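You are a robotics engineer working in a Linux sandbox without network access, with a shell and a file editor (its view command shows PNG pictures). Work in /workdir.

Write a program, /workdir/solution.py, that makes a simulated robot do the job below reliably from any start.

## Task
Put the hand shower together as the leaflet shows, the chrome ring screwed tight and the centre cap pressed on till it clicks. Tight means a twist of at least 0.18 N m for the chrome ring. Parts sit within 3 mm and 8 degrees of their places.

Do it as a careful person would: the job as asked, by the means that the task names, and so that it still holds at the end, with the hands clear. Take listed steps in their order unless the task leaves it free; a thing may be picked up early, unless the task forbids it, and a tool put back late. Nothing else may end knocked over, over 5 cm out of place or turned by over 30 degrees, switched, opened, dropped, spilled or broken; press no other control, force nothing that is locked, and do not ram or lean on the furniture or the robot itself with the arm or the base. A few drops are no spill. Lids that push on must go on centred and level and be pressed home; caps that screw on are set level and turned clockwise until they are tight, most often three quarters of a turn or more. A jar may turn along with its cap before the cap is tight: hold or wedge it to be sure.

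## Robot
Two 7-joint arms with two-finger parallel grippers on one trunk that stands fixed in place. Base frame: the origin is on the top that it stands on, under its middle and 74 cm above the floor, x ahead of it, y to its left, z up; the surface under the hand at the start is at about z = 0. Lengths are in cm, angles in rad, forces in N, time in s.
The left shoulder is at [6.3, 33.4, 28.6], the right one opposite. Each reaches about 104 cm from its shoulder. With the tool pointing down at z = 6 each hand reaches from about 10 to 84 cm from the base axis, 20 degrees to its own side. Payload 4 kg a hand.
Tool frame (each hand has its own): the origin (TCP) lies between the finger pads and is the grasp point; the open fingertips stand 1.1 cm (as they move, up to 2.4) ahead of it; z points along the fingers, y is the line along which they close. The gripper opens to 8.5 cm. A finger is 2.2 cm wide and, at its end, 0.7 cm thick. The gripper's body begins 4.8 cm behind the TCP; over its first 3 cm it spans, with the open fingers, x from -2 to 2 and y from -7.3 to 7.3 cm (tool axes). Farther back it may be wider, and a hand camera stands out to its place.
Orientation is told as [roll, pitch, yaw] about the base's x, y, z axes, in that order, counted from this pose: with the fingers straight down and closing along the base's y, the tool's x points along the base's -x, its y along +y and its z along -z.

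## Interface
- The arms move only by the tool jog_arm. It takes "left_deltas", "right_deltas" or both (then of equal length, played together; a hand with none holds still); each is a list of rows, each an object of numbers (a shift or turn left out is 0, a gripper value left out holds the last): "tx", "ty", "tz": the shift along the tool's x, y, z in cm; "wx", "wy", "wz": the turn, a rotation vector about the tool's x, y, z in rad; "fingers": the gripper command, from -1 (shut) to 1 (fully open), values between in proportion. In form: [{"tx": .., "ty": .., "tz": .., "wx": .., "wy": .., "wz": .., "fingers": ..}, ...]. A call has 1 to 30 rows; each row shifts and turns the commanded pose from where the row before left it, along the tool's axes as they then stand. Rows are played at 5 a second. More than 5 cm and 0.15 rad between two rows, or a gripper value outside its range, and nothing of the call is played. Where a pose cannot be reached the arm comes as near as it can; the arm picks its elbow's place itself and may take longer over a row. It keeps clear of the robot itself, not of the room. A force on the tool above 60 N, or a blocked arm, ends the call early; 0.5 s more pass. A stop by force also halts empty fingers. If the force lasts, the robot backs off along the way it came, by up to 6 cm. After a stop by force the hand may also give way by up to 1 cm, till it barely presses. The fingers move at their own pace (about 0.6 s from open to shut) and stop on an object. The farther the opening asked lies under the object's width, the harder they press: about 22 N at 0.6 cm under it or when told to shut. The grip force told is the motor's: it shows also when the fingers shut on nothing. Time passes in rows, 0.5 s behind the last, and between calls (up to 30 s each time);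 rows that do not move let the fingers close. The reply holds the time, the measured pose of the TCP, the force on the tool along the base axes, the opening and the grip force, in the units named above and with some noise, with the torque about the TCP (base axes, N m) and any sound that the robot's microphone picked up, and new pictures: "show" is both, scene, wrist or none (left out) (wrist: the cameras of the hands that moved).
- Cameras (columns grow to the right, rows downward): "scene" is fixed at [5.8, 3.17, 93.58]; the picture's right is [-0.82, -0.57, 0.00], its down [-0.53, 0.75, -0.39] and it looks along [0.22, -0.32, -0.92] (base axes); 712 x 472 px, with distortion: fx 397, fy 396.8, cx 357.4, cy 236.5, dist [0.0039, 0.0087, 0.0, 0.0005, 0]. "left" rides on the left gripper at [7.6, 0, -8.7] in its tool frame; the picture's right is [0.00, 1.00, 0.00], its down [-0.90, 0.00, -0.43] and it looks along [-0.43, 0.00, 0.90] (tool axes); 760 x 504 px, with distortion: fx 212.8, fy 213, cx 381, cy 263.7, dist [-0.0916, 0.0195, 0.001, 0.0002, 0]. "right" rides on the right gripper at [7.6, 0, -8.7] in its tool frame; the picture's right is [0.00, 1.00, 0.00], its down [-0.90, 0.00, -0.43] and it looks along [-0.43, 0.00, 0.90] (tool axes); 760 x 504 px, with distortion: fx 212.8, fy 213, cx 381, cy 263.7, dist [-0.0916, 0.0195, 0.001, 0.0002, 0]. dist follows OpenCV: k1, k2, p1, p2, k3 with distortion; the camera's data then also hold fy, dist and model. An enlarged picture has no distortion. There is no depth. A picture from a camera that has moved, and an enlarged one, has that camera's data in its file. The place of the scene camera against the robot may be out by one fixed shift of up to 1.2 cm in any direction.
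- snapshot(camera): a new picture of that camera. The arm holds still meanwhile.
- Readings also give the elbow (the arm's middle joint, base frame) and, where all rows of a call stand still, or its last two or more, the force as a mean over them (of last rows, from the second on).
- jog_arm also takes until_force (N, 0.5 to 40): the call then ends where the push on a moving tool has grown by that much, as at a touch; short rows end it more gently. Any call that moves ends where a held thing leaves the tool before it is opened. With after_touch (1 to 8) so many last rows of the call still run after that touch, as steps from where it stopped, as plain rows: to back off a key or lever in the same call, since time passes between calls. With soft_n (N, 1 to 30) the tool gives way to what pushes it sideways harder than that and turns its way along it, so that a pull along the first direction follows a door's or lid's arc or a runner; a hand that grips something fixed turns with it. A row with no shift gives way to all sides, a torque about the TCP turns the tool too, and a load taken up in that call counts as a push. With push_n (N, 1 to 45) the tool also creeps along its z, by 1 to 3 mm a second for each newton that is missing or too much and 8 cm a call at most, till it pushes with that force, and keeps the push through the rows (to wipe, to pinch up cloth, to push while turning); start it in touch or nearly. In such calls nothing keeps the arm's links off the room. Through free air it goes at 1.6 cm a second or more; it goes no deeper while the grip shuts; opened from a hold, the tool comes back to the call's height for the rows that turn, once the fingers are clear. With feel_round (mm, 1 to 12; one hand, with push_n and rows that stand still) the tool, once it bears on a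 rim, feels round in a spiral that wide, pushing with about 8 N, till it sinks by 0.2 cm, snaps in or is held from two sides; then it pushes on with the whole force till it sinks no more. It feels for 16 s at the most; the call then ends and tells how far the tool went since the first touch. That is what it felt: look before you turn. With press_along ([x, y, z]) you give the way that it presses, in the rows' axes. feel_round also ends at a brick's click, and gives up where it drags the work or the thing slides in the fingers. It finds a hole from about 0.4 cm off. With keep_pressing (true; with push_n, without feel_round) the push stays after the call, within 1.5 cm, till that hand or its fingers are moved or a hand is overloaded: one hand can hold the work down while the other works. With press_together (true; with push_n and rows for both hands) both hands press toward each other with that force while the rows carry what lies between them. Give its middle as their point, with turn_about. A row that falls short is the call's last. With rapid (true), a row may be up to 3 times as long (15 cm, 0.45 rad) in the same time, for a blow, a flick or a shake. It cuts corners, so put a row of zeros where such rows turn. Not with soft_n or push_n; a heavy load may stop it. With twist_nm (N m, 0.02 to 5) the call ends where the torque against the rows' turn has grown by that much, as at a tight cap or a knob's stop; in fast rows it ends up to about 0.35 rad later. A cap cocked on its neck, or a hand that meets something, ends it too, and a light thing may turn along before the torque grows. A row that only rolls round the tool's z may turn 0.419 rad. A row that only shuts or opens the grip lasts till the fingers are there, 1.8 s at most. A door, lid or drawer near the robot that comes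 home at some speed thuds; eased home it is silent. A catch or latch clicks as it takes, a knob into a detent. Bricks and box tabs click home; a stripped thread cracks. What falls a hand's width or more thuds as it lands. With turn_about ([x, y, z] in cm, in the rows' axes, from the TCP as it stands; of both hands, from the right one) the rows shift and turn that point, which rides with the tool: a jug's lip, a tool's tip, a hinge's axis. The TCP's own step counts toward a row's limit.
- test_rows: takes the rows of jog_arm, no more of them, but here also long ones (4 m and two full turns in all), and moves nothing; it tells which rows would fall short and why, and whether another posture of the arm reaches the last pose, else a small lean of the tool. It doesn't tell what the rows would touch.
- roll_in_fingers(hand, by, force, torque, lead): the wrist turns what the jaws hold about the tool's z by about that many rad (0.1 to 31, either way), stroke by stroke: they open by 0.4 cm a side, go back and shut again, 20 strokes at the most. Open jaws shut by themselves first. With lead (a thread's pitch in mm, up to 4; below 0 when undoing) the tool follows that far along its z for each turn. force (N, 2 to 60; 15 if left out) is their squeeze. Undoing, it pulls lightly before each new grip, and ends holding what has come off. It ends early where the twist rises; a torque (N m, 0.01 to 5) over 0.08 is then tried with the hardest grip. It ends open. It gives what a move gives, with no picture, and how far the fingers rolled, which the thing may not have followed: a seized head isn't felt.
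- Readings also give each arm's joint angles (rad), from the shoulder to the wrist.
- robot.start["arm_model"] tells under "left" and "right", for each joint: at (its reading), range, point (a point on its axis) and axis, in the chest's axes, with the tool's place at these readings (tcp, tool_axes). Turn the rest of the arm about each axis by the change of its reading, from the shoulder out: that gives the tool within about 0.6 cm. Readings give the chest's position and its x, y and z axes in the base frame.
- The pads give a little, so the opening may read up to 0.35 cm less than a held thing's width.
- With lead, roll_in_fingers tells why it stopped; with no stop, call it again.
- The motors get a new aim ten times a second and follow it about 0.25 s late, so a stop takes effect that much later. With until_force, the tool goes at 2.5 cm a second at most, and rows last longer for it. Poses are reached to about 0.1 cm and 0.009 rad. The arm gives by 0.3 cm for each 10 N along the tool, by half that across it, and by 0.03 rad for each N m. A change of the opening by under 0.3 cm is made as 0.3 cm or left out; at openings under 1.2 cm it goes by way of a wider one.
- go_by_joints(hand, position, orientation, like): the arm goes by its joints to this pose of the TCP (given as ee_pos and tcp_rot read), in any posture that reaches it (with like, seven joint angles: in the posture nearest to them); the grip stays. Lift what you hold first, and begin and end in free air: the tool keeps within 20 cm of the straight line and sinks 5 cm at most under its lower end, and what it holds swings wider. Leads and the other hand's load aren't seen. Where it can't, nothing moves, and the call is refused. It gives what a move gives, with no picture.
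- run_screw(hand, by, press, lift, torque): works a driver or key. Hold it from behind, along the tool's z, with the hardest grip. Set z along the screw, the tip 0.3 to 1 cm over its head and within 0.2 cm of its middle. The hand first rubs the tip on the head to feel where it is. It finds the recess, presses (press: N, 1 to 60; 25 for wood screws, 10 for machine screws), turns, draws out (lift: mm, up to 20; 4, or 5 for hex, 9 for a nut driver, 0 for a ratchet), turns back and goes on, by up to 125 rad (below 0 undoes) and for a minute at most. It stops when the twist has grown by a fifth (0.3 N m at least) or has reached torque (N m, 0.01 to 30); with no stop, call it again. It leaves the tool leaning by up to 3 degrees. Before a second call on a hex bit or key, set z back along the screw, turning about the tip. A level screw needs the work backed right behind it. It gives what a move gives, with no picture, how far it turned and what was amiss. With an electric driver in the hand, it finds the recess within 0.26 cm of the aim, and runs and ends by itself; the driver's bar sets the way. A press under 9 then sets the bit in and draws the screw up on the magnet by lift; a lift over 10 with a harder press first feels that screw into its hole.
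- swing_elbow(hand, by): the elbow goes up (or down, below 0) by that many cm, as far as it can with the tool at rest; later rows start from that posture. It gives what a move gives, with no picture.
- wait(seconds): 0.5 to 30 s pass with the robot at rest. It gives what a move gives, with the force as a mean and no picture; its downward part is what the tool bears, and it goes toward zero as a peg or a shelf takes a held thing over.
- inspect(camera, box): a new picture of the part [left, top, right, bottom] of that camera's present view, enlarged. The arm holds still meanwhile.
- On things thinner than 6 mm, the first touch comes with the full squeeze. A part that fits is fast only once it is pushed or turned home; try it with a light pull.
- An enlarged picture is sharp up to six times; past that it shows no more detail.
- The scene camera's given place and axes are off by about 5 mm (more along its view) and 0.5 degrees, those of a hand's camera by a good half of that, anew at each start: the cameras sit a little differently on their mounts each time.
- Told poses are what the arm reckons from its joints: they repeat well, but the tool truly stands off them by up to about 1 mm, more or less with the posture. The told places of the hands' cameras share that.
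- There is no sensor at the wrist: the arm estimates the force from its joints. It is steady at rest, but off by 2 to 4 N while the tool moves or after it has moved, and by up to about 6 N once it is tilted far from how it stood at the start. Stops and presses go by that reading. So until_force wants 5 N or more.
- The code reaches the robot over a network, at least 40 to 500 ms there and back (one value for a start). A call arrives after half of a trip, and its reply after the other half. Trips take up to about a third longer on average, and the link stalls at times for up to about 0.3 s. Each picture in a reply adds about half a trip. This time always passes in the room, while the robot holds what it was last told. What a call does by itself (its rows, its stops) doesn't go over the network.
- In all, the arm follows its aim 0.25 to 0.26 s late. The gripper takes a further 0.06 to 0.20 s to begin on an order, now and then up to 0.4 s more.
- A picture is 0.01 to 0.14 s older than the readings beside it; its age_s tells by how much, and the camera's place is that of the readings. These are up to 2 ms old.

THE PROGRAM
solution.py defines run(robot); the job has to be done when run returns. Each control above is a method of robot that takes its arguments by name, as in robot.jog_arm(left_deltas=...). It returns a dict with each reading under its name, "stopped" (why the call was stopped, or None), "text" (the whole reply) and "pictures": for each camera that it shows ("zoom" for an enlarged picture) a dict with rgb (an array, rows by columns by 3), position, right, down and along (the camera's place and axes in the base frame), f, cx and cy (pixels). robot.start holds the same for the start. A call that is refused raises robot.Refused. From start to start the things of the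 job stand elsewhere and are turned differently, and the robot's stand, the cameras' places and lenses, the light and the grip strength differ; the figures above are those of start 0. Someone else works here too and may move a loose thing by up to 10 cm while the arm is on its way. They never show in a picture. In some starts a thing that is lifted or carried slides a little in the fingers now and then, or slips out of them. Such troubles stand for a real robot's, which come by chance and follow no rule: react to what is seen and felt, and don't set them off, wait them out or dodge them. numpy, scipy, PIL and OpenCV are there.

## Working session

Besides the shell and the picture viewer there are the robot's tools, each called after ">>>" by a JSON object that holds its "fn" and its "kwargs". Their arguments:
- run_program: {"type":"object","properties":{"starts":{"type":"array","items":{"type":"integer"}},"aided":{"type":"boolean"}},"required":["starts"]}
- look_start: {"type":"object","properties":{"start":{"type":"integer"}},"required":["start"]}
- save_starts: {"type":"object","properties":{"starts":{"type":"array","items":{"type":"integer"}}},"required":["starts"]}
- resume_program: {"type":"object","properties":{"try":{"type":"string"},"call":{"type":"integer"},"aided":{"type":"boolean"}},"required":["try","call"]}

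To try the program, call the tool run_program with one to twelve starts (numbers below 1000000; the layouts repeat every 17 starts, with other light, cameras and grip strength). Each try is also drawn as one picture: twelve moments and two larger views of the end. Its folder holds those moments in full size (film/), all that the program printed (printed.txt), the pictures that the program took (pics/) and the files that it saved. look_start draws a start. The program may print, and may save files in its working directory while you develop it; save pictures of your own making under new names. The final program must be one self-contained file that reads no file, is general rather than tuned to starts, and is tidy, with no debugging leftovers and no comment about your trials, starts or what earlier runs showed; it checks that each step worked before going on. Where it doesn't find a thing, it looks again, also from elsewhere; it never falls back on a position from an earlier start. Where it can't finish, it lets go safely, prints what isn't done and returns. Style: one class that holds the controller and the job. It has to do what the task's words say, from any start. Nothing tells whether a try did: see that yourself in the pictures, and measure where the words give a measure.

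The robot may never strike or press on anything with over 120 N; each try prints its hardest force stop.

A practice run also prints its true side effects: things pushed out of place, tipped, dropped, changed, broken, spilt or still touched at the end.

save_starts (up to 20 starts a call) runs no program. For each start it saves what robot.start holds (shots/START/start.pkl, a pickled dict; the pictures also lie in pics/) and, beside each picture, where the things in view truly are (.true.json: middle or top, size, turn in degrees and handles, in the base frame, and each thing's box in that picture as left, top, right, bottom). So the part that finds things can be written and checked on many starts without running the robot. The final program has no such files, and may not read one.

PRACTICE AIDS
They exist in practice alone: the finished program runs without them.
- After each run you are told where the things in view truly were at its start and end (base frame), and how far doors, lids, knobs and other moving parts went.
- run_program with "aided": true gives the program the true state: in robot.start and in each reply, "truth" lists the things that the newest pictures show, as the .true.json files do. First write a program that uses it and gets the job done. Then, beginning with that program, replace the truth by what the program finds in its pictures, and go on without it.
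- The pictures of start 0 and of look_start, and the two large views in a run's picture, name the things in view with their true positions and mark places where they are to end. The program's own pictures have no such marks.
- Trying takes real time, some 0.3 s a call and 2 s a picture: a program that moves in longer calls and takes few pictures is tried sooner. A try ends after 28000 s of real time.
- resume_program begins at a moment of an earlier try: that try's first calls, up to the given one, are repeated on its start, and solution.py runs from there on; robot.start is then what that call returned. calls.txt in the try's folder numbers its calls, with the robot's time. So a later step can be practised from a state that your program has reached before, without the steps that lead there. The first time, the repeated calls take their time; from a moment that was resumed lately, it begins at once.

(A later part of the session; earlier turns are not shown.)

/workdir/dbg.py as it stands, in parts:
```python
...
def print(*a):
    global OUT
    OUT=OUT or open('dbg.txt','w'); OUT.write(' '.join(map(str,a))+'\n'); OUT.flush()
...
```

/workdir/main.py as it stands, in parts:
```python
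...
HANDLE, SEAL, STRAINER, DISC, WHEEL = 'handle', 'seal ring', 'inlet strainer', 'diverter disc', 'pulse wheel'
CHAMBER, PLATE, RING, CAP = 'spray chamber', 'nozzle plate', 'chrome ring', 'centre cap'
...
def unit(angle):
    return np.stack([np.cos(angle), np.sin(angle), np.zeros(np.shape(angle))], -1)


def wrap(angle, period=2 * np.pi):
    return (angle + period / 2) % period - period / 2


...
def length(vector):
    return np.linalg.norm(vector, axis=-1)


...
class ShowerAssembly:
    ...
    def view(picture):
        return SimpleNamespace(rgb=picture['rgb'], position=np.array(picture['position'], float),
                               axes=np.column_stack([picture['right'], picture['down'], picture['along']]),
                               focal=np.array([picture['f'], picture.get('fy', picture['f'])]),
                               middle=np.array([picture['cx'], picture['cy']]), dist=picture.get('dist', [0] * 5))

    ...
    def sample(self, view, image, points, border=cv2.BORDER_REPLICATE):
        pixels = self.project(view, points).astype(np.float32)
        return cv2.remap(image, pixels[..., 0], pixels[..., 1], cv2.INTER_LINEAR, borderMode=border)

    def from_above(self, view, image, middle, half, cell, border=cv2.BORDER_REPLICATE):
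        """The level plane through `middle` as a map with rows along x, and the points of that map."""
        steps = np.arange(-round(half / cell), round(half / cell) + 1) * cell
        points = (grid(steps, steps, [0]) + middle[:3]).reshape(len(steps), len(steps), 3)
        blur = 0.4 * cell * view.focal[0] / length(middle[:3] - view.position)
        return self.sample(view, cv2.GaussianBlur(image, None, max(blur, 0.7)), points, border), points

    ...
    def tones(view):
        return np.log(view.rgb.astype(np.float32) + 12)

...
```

```bash
cd /workdir; sed -n 1170,1490p main.py
```

```text
        load, self.held[hand] = self.held[hand], None
        self.set_fingers(hand, max(load.width + 0.7 + 2 * (load.name == HANDLE), 1.25))
        self.back_off(hand)

    def set_down(self, hand, goal):
        load = self.held[hand]
        pose = self.unwound(hand, holding(goal, load.grip))
        self.travel(hand, raised(pose, CARRY + abs(pose[4])), [raised(pose, HOVER), pose])
        self.lower(hand, pose[2] - 0.3)
        self.release(hand)

    def rescue(self, name, centre, axis, resolve):
        """Takes a part that lies askew, lifts it clear and lays it on a free spot."""
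        part, self.trail = PARTS[name], centre
        cost, hand, pose, width, grip, goal = self.rescue_plan(name, centre, axis, resolve)
        if cost > 300:
            raise RuntimeError(f'there is no room to take the {name}')
        size = np.hypot(part.radius, part.height / 2)
        self.travel(hand, raised(pose, HOVER), [pose])
        self.set_fingers(hand, width + FINGER_PLAY)
        self.move(hand, raised(pose, size + 1))
        if self.lower(hand, pose[2], 0.3) > pose[2] + 0.4:
            self.stuck[hand].append(pose)
        load = self.grasp(hand, name, grip, width, 0.7 if name == SEAL and width > 1 else 0.35)
        load.balls = [(*(centre - pose[:3]) @ tool_axes(pose), size)]
        on_head = length(centre[:2] - self.place[HANDLE][:2]) < size + 1
        self.lift(hand, max(CARRY, on_head * (POST_TOP + size + 0.5 - centre[2])))
        self.set_down(hand, goal)

    def recover(self, name):
        """Seeks a lost part, and lays it down anew till it lies level and top up."""
        part, near = PARTS[name], [self.trail]
        for resolve in (30, 45, 60, 60, 60):
            centre, axis, views = self.seek(name, near)
            axis = self.top_end(views, part, centre, axis)
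            if abs(axis[2]) < 0.22 and abs(centre[2] - part.radius) < 0.25:
                axis = unit(bearing(axis))
            if axis[2] > 0 and part.radius * length(axis[:2]) < (0.45 if part.vanes else 0.25):
                moved = length(centre[:2] - self.seats(name, self.place[HANDLE])[0, :2]) > 0.45
                if moved and name != STRAINER and abs(centre[2] - part.height / 2 - part.seat) < 0.35:
                    self.note_handle(centre)
                    if length(centre[:2] - self.place[HANDLE][:2]) < 0.1:
                        raise RuntimeError('the handle has been moved')
                height = part.height + RACK_TOP * (name in (SEAL, PLATE) and centre[2] > 0.8)
                place = self.lies_flat(views, part, np.array([*centre[:2], height, 0]), 0.6)
                if place is not None and abs(centre[2] + part.height / 2 - height) < 0.4:
                    self.place[name] = place
                    return
            self.rescue(name, centre, axis, resolve)
            near = [self.trail, centre]
        raise RuntimeError(f'the {name} does not come to lie flat')

    def locate_head(self, hand):
        """Measures the head from right above. Tells whether it is still there; if not, the handle is sought."""
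        known = self.place[HANDLE]
        head = np.array([*known[:2], self.top.height, known[3]])
        view = self.close_up(hand, head, 3.9)
        head = hole = self.measure(view, self.top, head, 1.2)
        if head is not None and WHEEL not in self.done:
            part, height = (PARTS[STRAINER], 4.0) if STRAINER in self.done else (HOLE, head[2])
            hole = self.measure(view, part, np.array([*self.seats(STRAINER, head)[0, :2], height, 0]), 0.45)
            if hole is not None:
                known[3] += wrap(bearing(hole - head) - known[3])
        if hole is None:
            self.find_handle()
            return False
        known[:2] = head[:2]
        return True

    def handiest(self, name, poses, hands):
        """The one of the hands that does best at the head, and the index of its best pose there."""
        head = self.place[HANDLE]
        cost = np.array([self.effort(hand, name, poses, head) + 0.03 * length(head[:3] - self.aim[hand][:3])
                         + 0.3 * abs(self.unwound(hand, poses)[:, 3] - self.aim[hand][3]) for hand in hands])
        if cost.min() > 60:
            raise RuntimeError('the head is out of reach')
        which, index = np.unravel_index(cost.argmin(), cost.shape)
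        return hands[which], index

    def over_head(self, height):
        """The handiest hand for the head, and its upright pose there with the TCP at that height."""
        poses = grid(*self.place[HANDLE][:2, None], [height], np.arange(24) * np.pi / 12, [0])
        hand, index = self.handiest(CAP, poses, list(SIDE))
        return hand, self.unwound(hand, poses[index])

    def approach_head(self, hand):
        """Carries the load to the head and measures that. Returns the seat for the load."""
        load = self.held[hand]
        for _ in range(3):
            poses = holding(self.seats(load.name, self.place[HANDLE]), load.grip)
            index = self.handiest(load.name, poses, [hand])[1]
            pose = self.unwound(hand, poses[index])
            self.travel(hand, self.looking_down(hand, pose, self.place[HANDLE]), [raised(pose, HOVER), pose])
            if self.locate_head(hand):
                return self.seats(load.name, self.place[HANDLE])[index]
        raise RuntimeError('the head cannot be made out')

    def measure_load(self, hand):
        """Looks how the part sits in the fingers now."""
        load, (position, axes) = self.held[hand], self.measured(hand)
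        expected = np.append(position + axes @ load.grip[:3], bearing(axes[:, 0]) - load.grip[3])
        view = self.close_up(hand, expected, PARTS[load.name].radius + 0.8)
        seen = self.measure(view, PARTS[load.name], expected, 0.7, 0.58 if load.name == SEAL else 0.45)
        if seen is None or length((seen - expected)[:2]) > 0.35:
            raise RuntimeError(f'the {load.name} has shifted in the fingers')
        axes = view.tool[1]
        load.grip[:4] = *(seen[:3] - view.tool[0]) @ axes, load.grip[3] + np.clip(expected[3] - seen[3], -0.2, 0.2)

    def put_on(self, hand):
        """Brings the load onto its seat and lets go of it there."""
        load = self.held[hand]
        name, part = load.name, PARTS[load.name]
        seat = self.approach_head(hand)
        pose = self.unwound(hand, holding(seat, load.grip))
        self.move(hand, raised(pose, HOVER), raised(pose, POST_TOP + 0.6 - part.seat))
        self.measure_load(hand)
        pose = self.unwound(hand, holding(seat, load.grip))
        self.settle(hand, raised(pose, part.entry + 0.4 - part.seat))
        pose[2] += SEAL_DROP * (name == SEAL)
        high = self.lower(hand, pose[2] - 0.4 * (name != SEAL)) - pose[2]
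        for feel in ({}, {'feel_round': 1.5}, {'feel_round': 3}):
            if high > (0.45 if feel else 0.2) and name != SEAL:
                self.press(hand, [{}] * 10, push_n=8, press_along=list(-tool_axes(pose)[2]), **feel)
                high = self.aim[hand][2] - pose[2]
        if high > (2.0 if name == RING else 0.5):  # a ring that has caught the thread would take the handle along
            raise RuntimeError(f'the {name} stops {high:.1f} cm above its seat')
        self.release(hand)

    def seen_on_seat(self, name):
        """Looks whether a part lies on its seat: from above and, where its height may be wrong, also from aside."""
        part, head = PARTS[name], self.place[HANDLE]
        goal, views = self.seats(name, head)[0], []
        hand, pose = self.over_head(max(goal[2] - 1.5, 4.5))
        stands = [raised(pose, HOVER)] * (name not in (SEAL, STRAINER)) + [self.looking_down(hand, pose, head)]
        for stand in stands:
            self.travel(hand, stand)
            views.append(self.close_up(hand, goal, part.radius + 1))
        if name == DISC:  # the strainer fills its side hole
            part = describe(name, part.radius, part.height, part.colour, part.rims[:1])
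        seen = self.lies_flat(views, part, goal, 0.5)
        if seen is None or name in (CHAMBER, PLATE) and abs(seen[3] - goal[3]) > 0.13:
            return False
        if name == SEAL:  # dark all round, and close to the white neck
            rings = seen[:3] + np.array([[[2.3]], [[2.72]]]) * unit(np.arange(48) * np.pi / 24) + [[[0, 0, 0.7]], [[0] * 3]]
            neck, seal = self.sample(views[0], self.tones(views[0]).mean(-1), rings)
            if np.median(neck - seal) < 1.35 or np.mean(neck < np.median(neck) - 0.5) > 0.15:
                return False
        if name != STRAINER:
            head[:2] = seen[:2]
        return True

    def seated(self, name):
        """Whether a part is on its seat. The seal ring, which may hang on the neck, is also pressed down."""
        seen = self.seen_on_seat(name)
        return seen if name != SEAL else self.press_seal() and (seen or self.seen_on_seat(name))

    def press_seal(self):
        """Goes down with a fingertip on each side of the neck. Tells whether they get as low as the seal ring lies."""
        hand, pose = self.over_head(SEAL_TOP + fingertip(5.35))
        self.travel(hand, raised(pose, HOVER))
        self.set_fingers(hand, 5.35)
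        self.lower(hand, pose[2] + 1.4, 0.5)
        if not self.state['stopped']:
            self.settle(hand, raised(pose, 1.4))
            self.lower(hand, pose[2] - 0.1)
        high = self.measured(hand)[0][2] - pose[2]
        self.lift(hand, HOVER - high)
        return high < 0.25

    def press_cap(self):
        """Presses on the cap with shut fingers, harder and harder, till it clicks."""
        hand, pose = self.over_head(PARTS[CAP].seat + PARTS[CAP].height + fingertip(0))
        self.travel(hand, raised(pose, 3))
        self.set_fingers(hand, 0)
        self.settle(hand, raised(pose, 0.8), 0.08)
        self.lower(hand, pose[2] - 0.4)
        for force in (15, 25, 35, 45, 45):
            if not self.clicked:
                self.press(hand, [{}] * 8, push_n=force)
        self.back_off(hand)
        if not self.clicked:
            raise RuntimeError(f'the {CAP} did not click')

    def screw_ring(self):
        """One hand holds the shaft; the other turns the ring clockwise, stroke by stroke, till it is tight."""
        self.find_handle()
        _, hand, (first, last), hold = self.screw_plan(self.place[HANDLE])
        self.take(OTHER[hand], HANDLE, hold)
        self.travel(hand, raised(first, HOVER))
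        self.set_fingers(hand, 7.4)
        ring = np.array([*first[:2], self.top.height, 0])
        ring = self.measure(self.close_up(hand, ring, 4.2), self.top, ring, 1.4)
        if ring is None:
            raise RuntimeError(f'the {RING} cannot be made out')
        first[:2] = last[:2] = self.place[HANDLE][:2] = ring[:2]
        self.move(hand, raised(first, HOVER), raised(first, 2.5))
        self.lower(hand, first[2], 0.3)
        turned, sunk, stops = 0, 0, 0
        while stops < 2 and turned < 25:
            self.settle(hand, raised(first, -sunk), 0.06)
            self.set_fingers(hand, PARTS[RING].width - 0.8)
            start = self.measured(hand)[0][2]
            rows = [{'wz': 0.05}] * 8 if stops else [{'wz': 0.15}] * int((first[3] - last[3]) / 0.15)
            self.aim[hand] = (first + last) / 2
            stopped = self.press(hand, rows, push_n=6, twist_nm=TIGHT_NM)['stopped']
            turned, sunk = turned + first[3] - self.aim[hand][3], sunk + start - self.aim[hand][2]
            stops = stops + 1 if 'torque' in (stopped or '') else 0
            self.set_fingers(hand, 6.9)
        self.back_off(hand)
        self.release(OTHER[hand])
        if stops < 2:
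            raise RuntimeError(f'the {RING} does not get tight')
        self.top.height -= THREAD_SINK

    # ----------------------------------------------------------------- the job

    def shift(self, hand, name, grip, goal):
        self.pick_up(hand, name, grip)
        self.set_down(hand, goal)
        self.place[name] = goal.copy()

    def arrange_handle(self):
        """Moves the handle to a better place if the job cannot be done well where it lies."""
        if HANDLE in self.place and self.work_cost(self.place[HANDLE]) < 8:
            return
        self.find_handle()
        goals = self.free_places(HANDLE, 60)
        costs = np.array([self.work_cost(goal) for goal in goals])
        detour, hand, grip, goal = self.plan(HANDLE, goals[costs < costs.min() + 1.5])
        if costs.min() + detour / 4 + 3 < self.work_cost(self.place[HANDLE]):
            self.shift(hand, HANDLE, grip, goal)

    def bring(self, name):
        """Picks a part up and puts it on, by way of a handier spot on the table where that is needed."""
        if name not in self.place:
            self.recover(name)
        cost, hand, grip, _ = self.plan(name, self.seats(name, self.place[HANDLE]), self.place[HANDLE])
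        if cost > 12:
            detour, helper, first_grip, spot = self.plan(name, self.free_places(name, 5))
            if detour + 6 < cost:
                self.shift(helper, name, first_grip, spot)
                cost, hand, grip, _ = self.plan(name, self.seats(name, self.place[HANDLE]), self.place[HANDLE])
        if cost > 100:
            raise RuntimeError(f'there is no room to take the {name}')
        self.pick_up(hand, name, grip)
        self.put_on(hand)

    def fit(self, name):
        """Puts a part on, unless it came down on its seat in a mishap."""
        if name in self.place or not self.seated(name):
            self.bring(name)
            if not self.seated(name):
                raise RuntimeError(f'the {name} is not on its seat')
        if name == CAP:
            self.press_cap()
        if name in (DISC, CHAMBER, PLATE, RING):
            self.top = on_top(PARTS[name], PARTS[name].seat + PARTS[name].height)

    def free_hands(self):
        """Gets both hands empty and off the work. A part that is carried is laid on the table."""
        for hand in SIDE:
            load, width = self.held[hand], self.state[hand + '_width']
            if load and (load.name in self.place or width < load.width - 0.3):
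                self.held[hand] = None
            if not self.held[hand]:
                self.set_fingers(hand, max(width + 1, 1.25))
            if self.aim[hand][2] < 12:
                self.back_off(hand)
        for hand, load in self.held.items():
            if load:
                goals = self.free_places(load.name, 10)
                self.set_down(hand, goals[self.effort(hand, load.name, holding(goals, load.grip)).argmin()])

    def insist(self, step, *arguments):
        """Does a step. After a mishap it frees the hands and begins the step again."""
        for attempt in range(ATTEMPTS):
            try:
                if attempt:
                    self.free_hands()
                return step(*arguments)
            except (RuntimeError, self.robot.Refused) as mishap:
                print(f'Mishap: {mishap}.')
        raise RuntimeError('too many mishaps in one step')

    def run(self):
        try:
            self.insist(self.survey)
            for hand in SIDE:
                self.insist(self.calibrate, hand)
            self.insist(self.arrange_handle)
            for name in STEPS:
                self.insist(self.fit, name)
                if name == RING:
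                    self.insist(self.screw_ring)
                self.done.append(name)
        except Exception as reason:  # whatever went wrong, the hands have to let go
            print(f'Giving up: {reason}. Not done: {", ".join(STEPS[len(self.done):])}.')
        with suppress(RuntimeError, self.robot.Refused):
            self.free_hands()


def run(robot):
    ShowerAssembly(robot).run()
```

```bash
cd /workdir; cat dbg.py | head -220; ls runs/048_start132 | head -30; grep -n "PRINT\|OK\|head\|HEAD" runs/048_start132/dbg.txt | head -80
```

```text
import sys,pickle,traceback,numpy as np,cv2
sys.path.insert(0,'/workdir')
import main
from main import *
np.set_printoptions(precision=2,suppress=True,linewidth=200)
OUT=None; ELB=[]; CUR=[]
def print(*a):
    global OUT
    OUT=OUT or open('dbg.txt','w'); OUT.write(' '.join(map(str,a))+'\n'); OUT.flush()
def mp(*a):
    e=sys.exc_info()[1]
    if CUR: CUR.append(0); pickle.dump({k:v for k,v in vars(CUR[0]).items() if k not in('robot','log','state','fit')}|{'start0':CUR[0].robot.start,'state':{k:v for k,v in CUR[0].state.items() if k!='pictures'}},open(f'mishap{len(CUR)-1}.pkl','wb'))
    print('PRINT',*a,'' if e is None else ' < '.join(f'{f.name}:{f.lineno}' for f in traceback.extract_tb(e.__traceback__)[::-1] if 'main' in f.filename))
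    if 'Giving' in a[0] or 'CRASH' in a[0]: __import__('builtins').print(*[str(x)[:110] for x in a])
main.print=mp
class Spy:
    def __init__(s,robot): s._r=robot; s.T={}; s.n=0; s.start=robot.start; s.Refused=robot.Refused; s.t=0; s.note(robot.start); s.pics=0
    def note(s,r):
        for t in r.get('truth',None) or []: s.T[t['name']]=dict(t,at=s.n)
        s.t=r.get('time',s.t)
    def __getattr__(s,k):
        f=getattr(s._r,k)
        def g(**kw):
            r=f(**kw); s.n+=1; s.note(r); s.pics+=len(r.get('pictures') or {})
            if r.get('heard'): print(f'   [{s.n}] HEARD',r['heard'])
            if r.get('stopped') and 'as much as was asked' not in r['stopped']: print(f'   [{s.n}] STOPPED',r['stopped'][:170])
            return r
        return g
class Dbg(ShowerAssembly):
    def __init__(s,robot):
        super().__init__(Spy(robot)); s.log=[]
    def tr(s,name):
        t=s.robot.T.get('shower handle' if name in(HANDLE,'side hole') else name)
        if t is None: return None
        c=np.array(t['centre'],float); a=np.radians(t['yaw'])
        if name in(HANDLE,'side hole'): return np.array([*(c-(8.05+1.35*(name!=HANDLE))*unit(a))[:2],3,a+np.pi]),t
        return np.array([*c[:2],t['foot_top_z'][1]-.2*(name==SEAL),a+np.pi*(name==DISC)]),t
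    def cmp(s,name,p):
        q=s.tr(name)
        if q is None or p is None: return ''
        d=p-q[0]; d[3]=np.degrees(wrap(d[3],2*np.pi if name==HANDLE else PARTS[name].period)) if name==HANDLE or name in PARTS and PARTS[name].marks else 0
        return f'err {d} tilt {q[1]["tilt"]}'+(' (old)' if q[1]['at']<s.robot.n else '')
    def say(s,*a): print(f'[{s.robot.n} t{s.robot.t:.0f}]',*a)
    def shoot(s,hand,box):
        v=super().shoot(hand,box); v.n=s.robot.n; v.hand=hand
        s.log.append(dict(vars(v),rgb=cv2.imencode('.jpg',v.rgb,[1,97])[1],T=dict(s.robot.T),calls=[],by=sys._getframe(2).f_code.co_name+'/'+sys._getframe(1).f_code.co_name)); return v
    def match(s,*a):
        r=super().match(*a); s.scores.append(round(float(r[1]),2)); return r
    scores=[]
    def measure(s,view,part,guess,search,*a,**k):
        by=sys._getframe(1).f_code.co_name; name=part.name
        p=super().measure(view,part,guess,search,*a,**k)
        if by!='measure':
            s.log[-1]['calls'].append((by,part,guess.copy(),search,a,p))
            if by!='calibrate' and not (by=='scan' and p is None and max(s.scores)<.5) or p is None and by!='scan': s.say('  ',by,name,s.scores,p,'moved %.2f'%length((p-guess)[:2]) if p is not None else guess,s.cmp(name,p))
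            s.scores=[]
        return p
    def calibrate(s,hand):
        super().calibrate(hand); x=s.camera_error[hand]; s.say('calibrated',hand,x[:3],x[3:6]*1000)
    def truth(s,name):
        t=s.robot.T.get(name); return t and f"true {t['centre']} tilt {t['tilt']} foot {t['foot_top_z'][0]}"+(' (old)' if t['at']<s.robot.n else '')
    def pose_in_space(s,views,part,guess,eye):
        r=super().pose_in_space(views,part,guess,eye); s.say('  POSE',part.name,'%.2f'%r[0],r[1],r[2],'guess',guess,s.truth(part.name)); return r
    def rescue_plan(s,name,centre,axis,*a):
        r=super().rescue_plan(name,centre,axis,*a); s.say('RESCUE',name,centre,'tilt %.0f'%np.degrees(np.arccos(axis[2])),s.truth(name),'cost %.0f'%r[0],r[1],r[2][2:],'w %.1f end %.2f'%(r[3],r[4][4]),r[5][:2]); return r
    def recover(s,name):
        super().recover(name); s.say('RECOVERED',name,s.place[name],s.truth(name))
    def grasp(s,hand,name,*a):
        try: return super().grasp(hand,name,*a)
        finally: s.t_grip=s.robot.t; s.say('  grasp width',s.state[hand+'_width'])
    def seen_on_seat(s,name):
        r=super().seen_on_seat(name); s.say('  seat',name,r,'' if r else 'NOTSEATED',s.truth(name)); return r
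    def find(s,names,near=()):
        s.say('find',list(names)); super().find(names,near)
        for n in names: s.say('  found',n,s.place[n],s.cmp(n,s.place[n]))
    def overlook(s,spot,*a):
        h=super().overlook(spot,*a); s.say(' overlook',spot,h,s.aim[h]); return h
    def jog(s,hand,rows,**o):
        r=super().jog(hand,rows,**o)
        if s.leaflet is not None:
            el=np.array(r[hand+'_elbow'],float); c=s.body(hand,s.aim[hand][None])[0][0]; m=c[-4]
            ELB.append((hand,s.robot.n,s.aim[hand].copy(),el,m,np.array(r[hand+'_joint angles']),s.wall.copy(),s.measured(hand)[0]))
            if 'short' in r['text'] or 'clear of' in r['text']: s.say('TEXT',s.aim[hand],np.array(r[hand+'_joint angles']),[l for l in r['text'].split('\n') if 'short' in l or 'clear of' in l])
            if s.room_distance(el)<10 and length(el-s.last_el.get(hand,0))>1 or r['stopped'] and 'blocked' in r['stopped']: s.say('      elbow',hand,el,'model',m,'room %.1f'%s.room_distance(el),'aim',s.aim[hand],np.array(r[hand+'_joint angles'])); s.last_el[hand]=el
        return r
    last_el={}
    def map_room(s,v):
        r=super().map_room(v); s.say('room',r,s.leaflet,s.wall); return r
    def parking(s,hand,k):
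        for p in super().parking(hand,k): s.say(' parking',hand,p); yield p
    def take(s,hand,name,grip):
        s.say('take',hand,name,grip); super().take(hand,name,grip); s.t_grip=s.robot.t; s.say(' took',s.held[hand].grip,s.held[hand].width,s.aim[hand],s.state[hand+'_ft_force'])
    def set_down(s,hand,goal):
        s.say('set_down',hand,goal); super().set_down(hand,goal)
    def measure_load(s,hand):
        g=s.held[hand].grip.copy(); super().measure_load(hand); s.say(' load change',s.held[hand].grip-g)
    def lower(s,hand,to,*a):
        z=super().lower(hand,to,*a); s.say('   lower to %.2f got %.2f'%(to,z),s.state[hand+'_ft_force'],'TOUCH' if s.state['stopped'] else ''); return z
    def press(s,hand,rows,**o):
        r=super().press(hand,rows,**o); s.say('   press',o.get('push_n'),s.aim[hand],s.state[hand+'_ft_force'],s.state[hand+'_wrist_torque'],s.state[hand+'_width']); return r
    def free_hands(s):
        s.say('free_hands',{k:(t['centre'],t['tilt'],t['yaw']) for k,t in s.robot.T.items() if t['tilt']>3}); super().free_hands()
    def fit(s,name):
        s.say('=== fit',name); super().fit(name)
        T=s.robot.T; h=T['shower handle']['yaw']
        s.say('TURNS after',name,'handle',h,{k.split()[-1]:round(float(np.degrees(wrap(np.radians(T[k]['yaw']-h),PARTS[k].period)))) for k in (DISC,WHEEL,CHAMBER,PLATE) if k in s.done+[name]},'z',T[name]['centre'][2],'tilt',T[name]['tilt'])
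    def straighten(s,hand):
        m=s.body(hand,s.aim[hand][None])[0][0,-4]; a=length(m-s.state[hand+'_elbow']); q=s.state[hand+'_joint angles'][2]; t=s.robot.t; n=s.robot.n
        super().straighten(hand); s.say('     straighten',hand,'%.1f -> %.1f q3 %.2f -> %.2f dt %.1f calls %d'%(a,length(m-s.state[hand+'_elbow']),q,s.state[hand+'_joint angles'][2],s.robot.t-t,s.robot.n-n),s.measured(hand)[0]-s.aim[hand][:3])
    def check_load(s,hand):
        if s.held[hand] and 'left the tool' in (s.state['stopped'] or ''): s.say('SLIP',s.held[hand].name,s.aim[hand],'since grip %.1f s'%(s.robot.t-s.t_grip))
        super().check_load(hand)
def go(robot,fn=None):
    global OUT
    OUT=None; ELB.clear(); d=Dbg(robot); CUR[:]=[d]
    try: (fn or Dbg.run)(d)
    except Exception as e: d.say(' < '.join(f'{f.name}:{f.lineno}' for f in traceback.extract_tb(e.__traceback__)[::-1] if 'main' in f.filename)); main.print('CRASH',repr(e))
    d.say('end; pictures',d.robot.pics)
    pickle.dump(d.log,open('log.pkl','wb')); pickle.dump(ELB,open('elb.pkl','wb'))
def resume(robot,run,k,fn=None):
    M=pickle.load(open(f'/workdir/runs/{run}/mishap{k}.pkl','rb')); now=robot.start
    class R:
        Refused=robot.Refused; start=M.pop('start0',None) or pickle.load(open(f'/workdir/shots/{run.split("start")[1]}/start.pkl','rb'))
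        def __getattr__(s,k): return getattr(robot,k)
    def rest(s):
        vars(s).update(M); s.state.update(now); s.robot.note(now); s.free_hands()
        if fn: return fn(s)
        for name in STEPS[len(s.done):]:
            s.insist(s.fit,name)
            if name==RING: s.insist(s.screw_ring)
            s.done.append(name)
    go(R(),rest)
calls.txt
dbg.txt
elb.pkl
film
film.png
log.pkl
mishap1.pkl
mishap10.pkl
mishap11.pkl
mishap12.pkl
mishap13.pkl
mishap14.pkl
mishap2.pkl
mishap3.pkl
mishap4.pkl
mishap5.pkl
mishap6.pkl
mishap7.pkl
mishap8.pkl
mishap9.pkl
pics
printed.txt
solution.py
46:PRINT Mishap: the pictures of the left camera do not agree. calibrate:963 < insist:1449
69:PRINT Mishap: the fingers missed the seal ring. grasp:1123 < take:1146 < pick_up:1152 < bring:1414 < fit:1420 < insist:1449
92:[195 t294]    locate_head handle [0.84, 0.99] [36.25 18.03  3.    1.13] moved 0.44 err [-0.1   0.06  0.    2.  ] tilt 0
93:[195 t294]    locate_head side hole [0.99] [36.85 19.23  3.    0.  ] moved 0.04 err [-0.12  0.05  0.    0.  ] tilt 0
95:PRINT Mishap: the seal ring has shifted in the fingers. measure_load:1274 < put_on:1285 < bring:1415 < fit:1420 < insist:1449
127:[247 t386]    locate_head handle [0.8, 0.99] [36.33 18.13  3.    1.11] moved 0.13 err [-0.02  0.16  0.    0.49] tilt 0
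128:[247 t386]    locate_head side hole [0.99] [36.93 19.33  3.    0.  ] moved 0.01 err [-0.04  0.15  0.    0.  ] tilt 0
143:[278 t431]    locate_head handle [0.98, 0.99] [36.29 18.05  3.    1.11] moved 0.03 err [-0.07  0.08  0.    0.45] tilt 0
144:[278 t431]    locate_head side hole [0.98] [36.89 19.27  3.    0.  ] moved 0.01 err [-0.07  0.1   0.    0.  ] tilt 0
161:[309 t479]    locate_head handle [0.99, 1.0] [36.24 18.17  3.    1.11] moved 0.13 err [ 0.11 -0.06  0.   -0.43] tilt 0
162:[309 t479]    locate_head inlet strainer [0.98] [36.87 19.39  4.    0.  ] moved 0.03 err [-0.03 -0.01  0.    0.  ] tilt 0
189:[355 t557]    locate_head handle [0.71, 0.99] [36.39 18.03  4.    1.09] moved 0.02 err [ 0.04 -0.04  1.   -0.35] tilt 0
190:[355 t557]    locate_head inlet strainer [0.99] [37.02 19.26  4.    0.  ] moved 0.03 err [ 0.02 -0.04  0.    0.  ] tilt 0
206:[382 t612]    locate_head handle [0.91, 1.0] [36.52 18.03  4.    1.1 ] moved 0.06 err [-0.04  0.05  1.    0.01] tilt 0
223:[413 t658]    locate_head handle [0.93, 1.0] [36.67 17.99  5.3   1.1 ] moved 0.01 err [0.01 0.01 2.3  0.01] tilt 0
233:PRINT Mishap: the nozzle plate is not on its seat. fit:1422 < insist:1449
276:[486 t777]    locate_head handle [0.95, 0.99] [36.8  17.89  5.3   1.1 ] moved 0.17 err [-0.08  0.08  2.3   1.01] tilt 0
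284:PRINT Mishap: the nozzle plate is not on its seat. fit:1422 < insist:1449
325:[554 t887]    locate_head handle [0.97, 1.0] [36.85 17.88  5.3   1.1 ] moved 0.05 err [-0.03 -0.03  2.3   1.01] tilt 0
333:PRINT Mishap: the nozzle plate is not on its seat. fit:1422 < insist:1449
374:[621 t996]    locate_head handle [0.94, 1.0] [36.95 18.    5.3   1.1 ] moved 0.15 err [0.07 0.09 2.3  1.01] tilt 0
384:PRINT Mishap: the nozzle plate is not on its seat. fit:1422 < insist:1449
422:PRINT Mishap: the nozzle plate is no longer where it was seen. sight:1116 < take:1135 < pick_up:1152 < bring:1414 < fit:1420 < insist:1449
445:[712 t1144]    locate_head handle [0.94, 1.0] [36.94 17.94  5.3   1.1 ] moved 0.06 err [0.06 0.03 2.3  1.01] tilt 0
455:PRINT Mishap: the nozzle plate is not on its seat. fit:1422 < insist:1449
494:PRINT Mishap: the nozzle plate is no longer where it was seen. sight:1116 < take:1135 < pick_up:1152 < bring:1414 < fit:1420 < insist:1449
519:[805 t1298]    locate_head handle [0.95, 1.0] [37.15 17.74  5.3   1.1 ] moved 0.29 err [ 0.04 -0.01  2.3   2.01] tilt 0
528:PRINT Mishap: the nozzle plate is not on its seat. fit:1422 < insist:1449
568:PRINT Mishap: the nozzle plate is no longer where it was seen. sight:1116 < take:1135 < pick_up:1152 < bring:1414 < fit:1420 < insist:1449
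593:[906 t1482]    locate_head handle [0.94, 1.0] [37.22 17.87  5.3   1.1 ] moved 0.15 err [-0.01 -0.    2.3   3.01] tilt 0
603:PRINT Mishap: the nozzle plate is not on its seat. fit:1422 < insist:1449
604:PRINT Giving up: too many mishaps in one step. Not done: nozzle plate, chrome ring, centre cap. insist:1452 < run:1461
```

```bash
cd /workdir; sed -n 190,290p runs/048_start132/dbg.txt | cut -c1-220; sed -n 596,606p runs/048_start132/dbg.txt | cut -c1-220
```

```text
[355 t557]    locate_head inlet strainer [0.99] [37.02 19.26  4.    0.  ] moved 0.03 err [ 0.02 -0.04  0.    0.  ] tilt 0
[357 t560]    measure_load pulse wheel [0.78] [36.45 18.    8.22 -1.27] moved 0.05 err [ 0.05  0.    0.02 -1.  ] tilt 0
[357 t560]  load change [-0.08 -0.01 -0.    0.02  0.  ]
[359 t563]    lower to 6.11 got 9.08 [0.6, -0.6, -0.6] TOUCH
[360 t566]    press 8 [36.51 18.02  8.29  0.72  0.  ] [0.2, -0.7, -0.6] [0.25, 0.02, -0.05] 2.83
[361 t585]    press 8 [36.54 17.99  6.5   0.72  0.  ] [0.2, -1.5, 9.2] [-0.11, -0.37, -0.05] 2.83
[368 t592]    lies_flat pulse wheel [0.53] [36.51 17.96  4.9   1.13] moved 0.14 err [ 0.01 -0.04  0.    0.  ] tilt 0
[368 t592]    lies_flat pulse wheel [0.8] [36.51 17.97  4.9   1.13] moved 0.13 err [ 0.01 -0.03  0.    0.  ] tilt 0
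[368 t592]   seat pulse wheel True  true [36.5, 18.0, 4.5] tilt 0 foot 4.0
[368 t592] TURNS after pulse wheel handle -117.0 {'disc': 1, 'wheel': 2} z 4.5 tilt 0
[368 t592] === fit spray chamber
[368 t592] take right spray chamber [0.   0.   0.96 0.   0.  ]
[371 t597]    sight spray chamber [0.98] [ 49.64 -17.82   1.3    1.29] moved 0.01 err [ 0.04 -0.02 -0.    0.  ] tilt 0
[374 t602]    lower to 2.36 got 2.38 [-1.1, -1.2, 1.1] 
[378 t606]   grasp width 4.64
[378 t606]  took [-0.05  0.    0.99  0.    0.  ] 4.64 [ 49.64 -17.82   2.26   1.29   0.  ] [-0.4, -2.9, -0.6]
[382 t612]    locate_head handle [0.91, 1.0] [36.52 18.03  4.    1.1 ] moved 0.06 err [-0.04  0.05  1.    0.01] tilt 0
[384 t614]    measure_load spray chamber [0.82] [36.66 18.05  8.64  1.1 ] moved 0.04 err [ 0.06  0.05 -0.06  0.  ] tilt 0
[384 t614]  load change [-0.04  0.01 -0.02 -0.    0.  ]
[390 t623]    lower to 5.87 got 7.88 [-0.5, -1.5, 1.0] TOUCH
[391 t626]    press 8 [36.62 18.18  7.88  1.1   0.  ] [-1.7, -3.7, 8.1] [0.22, -0.17, 0.07] 4.64
   [392] STOPPED stopped in row 10 (right hand): it sank and bears again, or is held from two sides; the commanded pose is now the measured one
[392 t630]    press 8 [36.68 18.01  6.31  1.1   0.  ] [0.1, -1.2, -0.3] [0.11, -0.34, 0.07] 4.64
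[399 t637]    lies_flat spray chamber [0.86, 0.14] [36.67 17.99  5.3   1.1 ] moved 0.16 err [ 0.07 -0.01  0.    0.  ] tilt 0
[399 t637]    lies_flat spray chamber [0.99, 0.14] [36.68 17.98  5.3   1.1 ] moved 0.17 err [ 0.08 -0.02  0.    0.  ] tilt 0
[399 t637]   seat spray chamber True  true [36.6, 18.0, 4.7] tilt 0 foot 4.0
[399 t637] TURNS after spray chamber handle -117.0 {'disc': 1, 'wheel': 2, 'chamber': 0} z 4.7 tilt 0
[399 t637] === fit nozzle plate
[399 t637] take right nozzle plate [0.   0.   1.75 0.26 0.  ]
[403 t643]    sight nozzle plate [0.98, 0.4, 0.98] [ 73.04 -11.02   1.55   0.  ] moved 0.13 err [ 0.04 -0.02 -0.05  0.  ] tilt 0
[406 t648]    lower to 3.40 got 3.45 [0.7, -1.3, 0.0] 
[409 t652]   grasp width 4.8
[409 t652]  took [-0.01  0.    1.81  0.26  0.  ] 4.8 [ 73.04 -11.02   3.3    0.26   0.  ] [0.9, -0.9, 0.1]
[413 t658]    locate_head handle [0.93, 1.0] [36.67 17.99  5.3   1.1 ] moved 0.01 err [0.01 0.01 2.3  0.01] tilt 0
[415 t661]    measure_load nozzle plate [0.86] [36.82 18.02  7.72  1.1 ] moved 0.10 err [ 0.02 -0.08 -0.08  0.  ] tilt 0
[415 t661]  load change [-0.12  0.    0.01 -0.01  0.  ]
[421 t668]    lower to 7.17 got 8.85 [0.2, -1.5, 0.5] TOUCH
[422 t671]    press 8 [36.7  18.09  8.84  1.35  0.  ] [-1.3, -4.0, 8.2] [0.08, -0.12, 0.2] 4.8
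   [423] STOPPED stopped in row 10 (right hand): it sank and bears again, or is held from two sides; the commanded pose is now the measured one
[423 t674]    press 8 [36.74 17.95  7.54  1.35  0.  ] [0.2, -0.4, 0.6] [0.07, -0.12, 0.13] 4.8
[430 t681]    lies_flat nozzle plate [0.87] [36.81 17.92  5.75  1.1 ] moved 0.16 err [ 0.01  0.02 -0.05  0.  ] tilt 0
[430 t681]    lies_flat nozzle plate [0.97] [36.82 17.92  5.75 -0.1 ] moved 0.17 err [  0.02   0.02  -0.05 -69.  ] tilt 0
[430 t681]   seat nozzle plate False NOTSEATED true [36.8, 17.9, 5.6] tilt 0 foot 5.3
PRINT Mishap: the nozzle plate is not on its seat. fit:1422 < insist:1449
[430 t681] free_hands {}
[434 t687] === fit nozzle plate
[438 t690]    lies_flat nozzle plate [0.87] [36.79 17.93  5.75  1.1 ] moved 0.13 err [-0.01  0.03 -0.05  0.  ] tilt 0
[438 t690]    lies_flat nozzle plate [0.97] [36.79 17.93  5.75 -0.1 ] moved 0.14 err [ -0.01   0.03  -0.05 -69.  ] tilt 0
[438 t690]   seat nozzle plate False NOTSEATED true [36.8, 17.9, 5.6] tilt 0 foot 5.3
[440 t694]  overlook [36.74 17.95  7.54  1.35  0.  ] right [36.67 13.56 29.51  1.57  0.  ]
[442 t697]  overlook [36.79 17.39  2.5 ] right [26.93 12.01 13.33  1.57  0.  ]
[444 t699]  overlook [36.79 17.39  2.5 ] right [42.56  7.58 13.44  1.05  0.  ]
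[446 t702]  overlook [36.79 17.39  2.5 ] right [31.18 27.29 13.44  0.    0.  ]
[447 t702]   POSE nozzle plate 1.39 [36.78 17.94  5.59] [ 0.   -0.01 -1.  ] guess [36.79 17.39  1.55] true [36.8, 17.9, 5.6] tilt 0 foot 5.3
[447 t702]    top_end nozzle plate [0.87] [-0.01 -0.03  0.23 -0.84] moved 0.03 err [-36.81 -17.93  -5.58  69.  ] tilt 0
[447 t702]    top_end nozzle plate [0.84] [ 0.02 -0.01  0.23 -0.84] moved 0.02 err [-36.78 -17.91  -5.58  69.  ] tilt 0
[447 t702]    top_end nozzle plate [0.88] [-0.    0.02  0.23  1.13] moved 0.02 err [-36.8  -17.88  -5.58   2.  ] tilt 0
[447 t702]    lies_flat nozzle plate [0.38] None [36.78 17.94  1.55  0.  ] 
[447 t702]    lies_flat nozzle plate [0.36] None [36.78 17.94  1.55  0.  ] 
[447 t702]    lies_flat nozzle plate [0.38] None [36.78 17.94  1.55  0.  ] 
[447 t702] RESCUE nozzle plate [36.78 17.94  5.59] tilt 1 true [36.8, 17.9, 5.6] tilt 0 foot 5.3 cost 11 right [7.4  1.99 0.15] w 4.7 end 0.16 [40. -4.]
[450 t713]      straighten right 7.1 -> 2.1 q3 -0.42 -> -0.10 dt 1.8 calls 1 [0. 0. 0.]
[453 t719]    lower to 7.40 got 7.41 [-0.5, -1.1, -0.2] 
[454 t721]   grasp width 4.76
[455 t722] set_down right [40.   -4.    0.45  5.76]
[458 t730]      straighten right 11.4 -> 6.4 q3 0.64 -> 0.39 dt 1.7 calls 1 [ 0.12  0.09 -0.02]
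[459 t736]    lower to 2.22 got 2.29 [1.2, -0.5, 4.6] 
[463 t741]      straighten right 6.3 -> 1.7 q3 0.42 -> 0.14 dt 1.8 calls 1 [0. 0. 0.]
[465 t744]  overlook [40.   -4.    2.22 -0.52  0.16] right [36.39 -1.91 29.44 -0.52  0.  ]
[467 t747]  overlook [40.31 -3.91  2.5 ] right [40.41  7.47 13.44 -0.52  0.  ]
[469 t750]  overlook [40.31 -3.91  2.5 ] right [30.51 -9.67 13.44 -0.52  0.  ]
[473 t758]      straighten right 6.0 -> 1.0 q3 -0.47 -> -0.04 dt 2.1 calls 1 [0. 0. 0.]
[473 t758]  overlook [40.31 -3.91  2.5 ] right [30.41 -9.5  13.45  1.57  0.  ]
[474 t758]   POSE nozzle plate 1.54 [40.19 -3.85  0.33] [-0. -0. -1.] guess [40.31 -3.91  1.55] true [40.2, -3.9, 0.3] tilt 0 foot 0.0
[474 t758]    top_end nozzle plate [0.99] [ 0.01  0.    0.23 -1.43] moved 0.01 err [-40.19   3.9   -0.28   1.  ] tilt 0
[474 t758]    top_end nozzle plate [0.99] [ 0.   -0.04  0.23 -1.48] moved 0.04 err [-40.2    3.86  -0.28  -2.  ] tilt 0
[474 t758]    top_end nozzle plate [0.98] [-0.03  0.01  0.23 -1.43] moved 0.03 err [-40.23   3.91  -0.28   1.  ] tilt 0
[474 t758]    lies_flat nozzle plate [0.99] [40.16 -3.89  0.45  0.49] moved 0.05 err [ -0.04   0.01  -0.05 -69.  ] tilt 0
[474 t758]    lies_flat nozzle plate [0.99] [40.21 -3.85  0.45 -1.48] moved 0.02 err [ 0.01  0.05 -0.05 -2.  ] tilt 0
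[474 t758]    lies_flat nozzle plate [0.99] [40.21 -3.86  0.45 -1.43] moved 0.03 err [ 0.01  0.04 -0.05  1.  ] tilt 0
[474 t758] RECOVERED nozzle plate [40.19 -3.87  0.45 -1.43] true [40.2, -3.9, 0.3] tilt 0 foot 0.0
[474 t758] take right nozzle plate [0.   0.   1.75 2.36 0.  ]
[477 t765]    sight nozzle plate [0.69, 0.98, 0.98] [40.21 -3.87  0.45 -1.47] moved 0.02 err [ 0.01  0.03 -0.05 -1.  ] tilt 0
[480 t769]    lower to 2.30 got 2.30 [-1.2, -1.1, 0.3] 
[483 t773]   grasp width 4.8
[483 t773]  took [0.02 0.   1.78 2.36 0.  ] 4.8 [40.21 -3.87  2.2   0.89  0.  ] [0.5, -1.4, 0.0]
[486 t777]    locate_head handle [0.95, 0.99] [36.8  17.89  5.3   1.1 ] moved 0.17 err [-0.08  0.08  2.3   1.01] tilt 0
[488 t780]    measure_load nozzle plate [0.91] [36.74 17.89  7.7  -2.04] moved 0.03 err [ 0.04 -0.01 -0.1   0.  ] tilt 0
[488 t780]  load change [-0.09 -0.01 -0.01 -0.    0.  ]
[491 t784]    lower to 7.12 got 8.77 [0.1, -0.7, 0.1] TOUCH
[492 t787]    press 8 [36.86 17.95  7.51  0.31  0.  ] [-1.0, -2.8, 3.0] [0.33, -0.24, 0.05] 4.8
[499 t794]    lies_flat nozzle plate [0.86] [36.86 17.93  5.75  1.12] moved 0.08 err [ 0.06  0.03 -0.05  1.  ] tilt 0
[499 t794]    lies_flat nozzle plate [0.96] [36.9  17.91  5.75  2.32] moved 0.11 err [ 0.1   0.01 -0.05 70.  ] tilt 0
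[499 t794]   seat nozzle plate False NOTSEATED true [36.8, 17.9, 5.6] tilt 0 foot 5.3
PRINT Mishap: the nozzle plate is not on its seat. fit:1422 < insist:1449
[499 t794] free_hands {}
[503 t800] === fit nozzle plate
[507 t803]    lies_flat nozzle plate [0.85] [36.88 17.93  5.75  1.12] moved 0.09 err [ 0.08  0.03 -0.05  1.  ] tilt 0
[507 t803]    lies_flat nozzle plate [0.97] [36.93 17.89  5.75 -0.1 ] moved 0.13 err [  0.13  -0.01  -0.05 -69.  ] tilt 0
[507 t803]   seat nozzle plate False NOTSEATED true [36.8, 17.9, 5.6] tilt 0 foot 5.3
[509 t807]  overlook [36.86 17.95  7.51  0.31  0.  ] right [32.69 17.95 29.44  0.    0.  ]
[910 t1489]    lower to 7.13 got 8.79 [-0.3, -1.8, -0.4] TOUCH
[911 t1492]    press 8 [37.3  17.99  8.81  1.1   0.  ] [-1.9, -4.3, 8.0] [0.27, -0.17, 0.05] 4.64
   [912] STOPPED stopped in row 10 (right hand): it sank and bears again, or is held from two sides; the commanded pose is now the measured one
[912 t1496]    press 8 [37.46 17.94  7.47  1.1   0.  ] [-0.5, -0.4, 0.0] [0.18, -0.32, 0.09] 4.64
[919 t1503]    lies_flat nozzle plate [0.88] [37.49 17.98  5.75  1.1 ] moved 0.30 err [-0.01 -0.02 -0.05  0.  ] tilt 0
[919 t1503]    lies_flat nozzle plate [0.98] [37.51 17.97  5.75  2.3 ] moved 0.31 err [ 0.01 -0.03 -0.05 69.  ] tilt 0
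[919 t1503]   seat nozzle plate False NOTSEATED true [37.5, 18.0, 5.6] tilt 0 foot 5.3
PRINT Mishap: the nozzle plate is not on its seat. fit:1422 < insist:1449
PRINT Giving up: too many mishaps in one step. Not done: nozzle plate, chrome ring, centre cap. insist:1452 < run:1461
[919 t1503] free_hands {}
[923 t1508] end; pictures 227
```

```bash
cd /workdir; cat > t_marks.py <<'E'
import sys,pickle,glob,numpy as np,cv2
from types import SimpleNamespace as NS
import main; from main import *
S=ShowerAssembly.__new__(ShowerAssembly)
def load(e):
    v=NS(**e); v.rgb=cv2.imdecode(e['rgb'],1); return v
L=pickle.load(open('runs/048_start132/log.pkl','rb'))
out=[]
for e in L:
    for c in e['calls']:
        if c[1].name==PLATE and c[5] is not None and e['n'] in(403,427,428,429,430,473,474,468,467,469,470):
            v=load(e); im,_=S.from_above(v,v.rgb,c[5][:3],2.6,0.0125); out.append(im); print(e['n'],c[0],c[5])
cv2.imwrite('v/a.png',np.hstack(out[:4])[...,::-1])
E
python t_marks.py
```

```text
403 sight [ 73.0392119  -11.01527965   1.55         0.        ]
430 lies_flat [36.80719589 17.91735574  5.75        1.09955743]
430 lies_flat [36.82249909 17.91758238  5.75       -0.10471976]
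474 top_end [ 0.00861472  0.00278872  0.225      -1.43116999]
474 top_end [ 0.00432012 -0.04147991  0.225      -1.48352986]
474 top_end [-0.02630416  0.00706853  0.225      -1.43116999]
474 lies_flat [40.15811315 -3.89136745  0.45        0.48869219]
474 lies_flat [40.20577218 -3.84799695  0.45       -1.48352986]
474 lies_flat [40.21160264 -3.8573639   0.45       -1.43116999]
```

View /workdir/v/a.png

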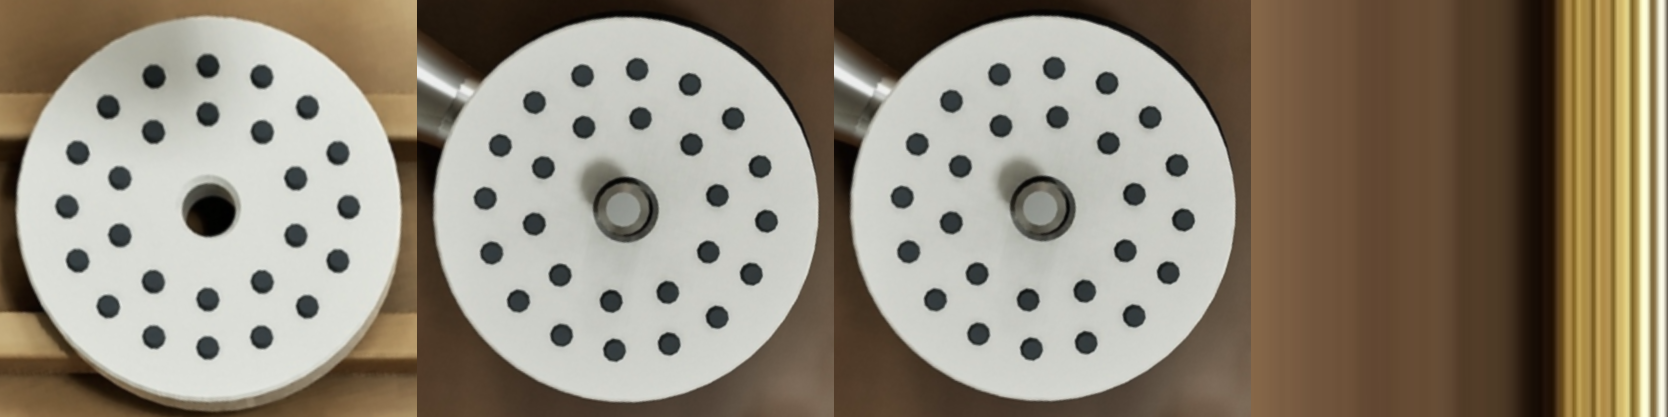

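```bash
cd /workdir; cat > t_marks.py <<'E'
import sys,pickle,glob,numpy as np,cv2
from types import SimpleNamespace as NS
import main; from main import *
S=ShowerAssembly.__new__(ShowerAssembly)
def load(e):
    v=NS(**e); v.rgb=cv2.imdecode(e['rgb'],1); return v
def turns_(view,image,part,middle):
    turns = np.radians(np.arange(360.0))
    contrast, wave, scale = np.zeros(360), np.zeros(360), view.focal[0] / length(middle - view.position)
    for distance, count, size in part.marks:
        soft = cv2.GaussianBlur(image, None, max(0.5 * size * scale, 0.5))
        circle = S.sample(view, soft, middle + distance * unit(turns[None]))[0]
        odd = (circle - np.median(circle, 0)) @ ([1, 0, -0.1] if part.name == WHEEL else [-1 / 3] * 3)
        for spot in range(count):
            contrast += np.roll(odd, -round(360 * spot / count)) / count / len(part.marks)
        wave += odd @ np.cos(count*(turns[:,None]-turns))/180/len(part.marks)
    return turns[contrast.argmax()],turns[wave.argmax()],turns[(wave+contrast).argmax()],contrast.max(),wave.max()
R={}
for f in sorted(glob.glob('runs/04[68]_start*/log.pkl')):
  for e in pickle.load(open(f,'rb')):
    for c in e['calls']:
        part=c[1]
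        if part.marks and c[5] is not None and c[0] not in('top_end',):
            t=e['T'].get(part.name)
            if t is None or t['tilt']>5 or length(np.array(t['centre'][:2])-c[5][:2])>1.5: continue
            v=load(e); r=turns_(v,S.tones(v),part,c[5][:3])
            a=np.radians(t['yaw'])+np.pi*(part.name==DISC)
            R.setdefault((part.name,c[0]),[]).append([*np.degrees(wrap(np.array(r[:3])-a,part.period)),*r[3:]])
for k in sorted(R):
    x=np.array(R[k]); print(k,len(x),'bad',(abs(x[:,:3])>6).sum(0),'rms',np.sqrt((np.where(abs(x[:,:3])>6,0,x[:,:3])**2).mean(0)).round(2),'min c,w',x[:,3:].min(0).round(2),'med',np.median(x[:,3:],0).round(2))
E
time python t_marks.py
```

```text
('diverter disc', 'calibrate') 483 bad [267 385 257] rms [2.02 1.6  2.17] min c,w [0.12 0.03] med [1.01 0.31]
('diverter disc', 'lies_flat') 6 bad [0 3 0] rms [1.41 0.41 1.87] min c,w [1.26 0.4 ] med [1.5  0.41]
('diverter disc', 'measure_load') 23 bad [10 21 13] rms [2.73 1.34 2.69] min c,w [0.34 0.01] med [0.74 0.29]
('diverter disc', 'scan') 27 bad [1 2 1] rms [2.71 2.35 2.67] min c,w [1.05 0.25] med [1.59 0.37]
('diverter disc', 'sight') 26 bad [ 0 19  0] rms [1.8  2.15 1.85] min c,w [0.72 0.16] med [1.13 0.33]
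('nozzle plate', 'calibrate') 72 bad [42 38 42] rms [0.98 0.42 0.54] min c,w [0.06 0.02] med [0.2  0.16]
('nozzle plate', 'lies_flat') 118 bad [23  0  0] rms [0.54 0.18 0.23] min c,w [0.6  0.34] med [0.97 0.66]
('nozzle plate', 'measure_load') 29 bad [0 0 0] rms [0.49 0.37 0.42] min c,w [0.92 0.67] med [1.   0.77]
('nozzle plate', 'scan') 24 bad [4 0 0] rms [0.35 0.2  0.35] min c,w [0.71 0.4 ] med [1.02 0.62]
('nozzle plate', 'sight') 39 bad [0 0 0] rms [0.16 0.16 0.16] min c,w [0.8  0.55] med [0.92 0.63]
('pulse wheel', 'lies_flat') 52 bad [0 0 0] rms [0.31 0.76 0.46] min c,w [0.61 0.5 ] med [1.32 0.63]
('pulse wheel', 'measure_load') 23 bad [0 0 0] rms [1.66 2.17 1.79] min c,w [0.02 0.09] med [0.21 0.26]
('pulse wheel', 'scan') 24 bad [0 0 0] rms [0.35 0.76 0.41] min c,w [0.56 0.46] med [0.93 0.6 ]
('pulse wheel', 'sight') 27 bad [0 0 0] rms [0.27 1.02 0.54] min c,w [0.4  0.37] med [0.79 0.52]
('spray chamber', 'calibrate') 306 bad [226 191 214] rms [0.85 0.78 0.94] min c,w [-0.02  0.  ] med [0.17 0.09]
('spray chamber', 'lies_flat') 55 bad [0 0 0] rms [0.33 0.36 0.33] min c,w [0.44 0.26] med [0.93 0.5 ]
('spray chamber', 'measure_load') 24 bad [1 1 1] rms [0.29 0.29 0.29] min c,w [0.18 0.04] med [0.58 0.37]
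('spray chamber', 'scan') 27 bad [0 0 0] rms [0.38 0.38 0.38] min c,w [0.38 0.22] med [0.97 0.47]
('spray chamber', 'sight') 26 bad [0 0 0] rms [0.34 0.34 0.34] min c,w [0.31 0.19] med [0.72 0.4 ]
real	0m45.171s
user	0m41.579s
sys	0m2.930s
```

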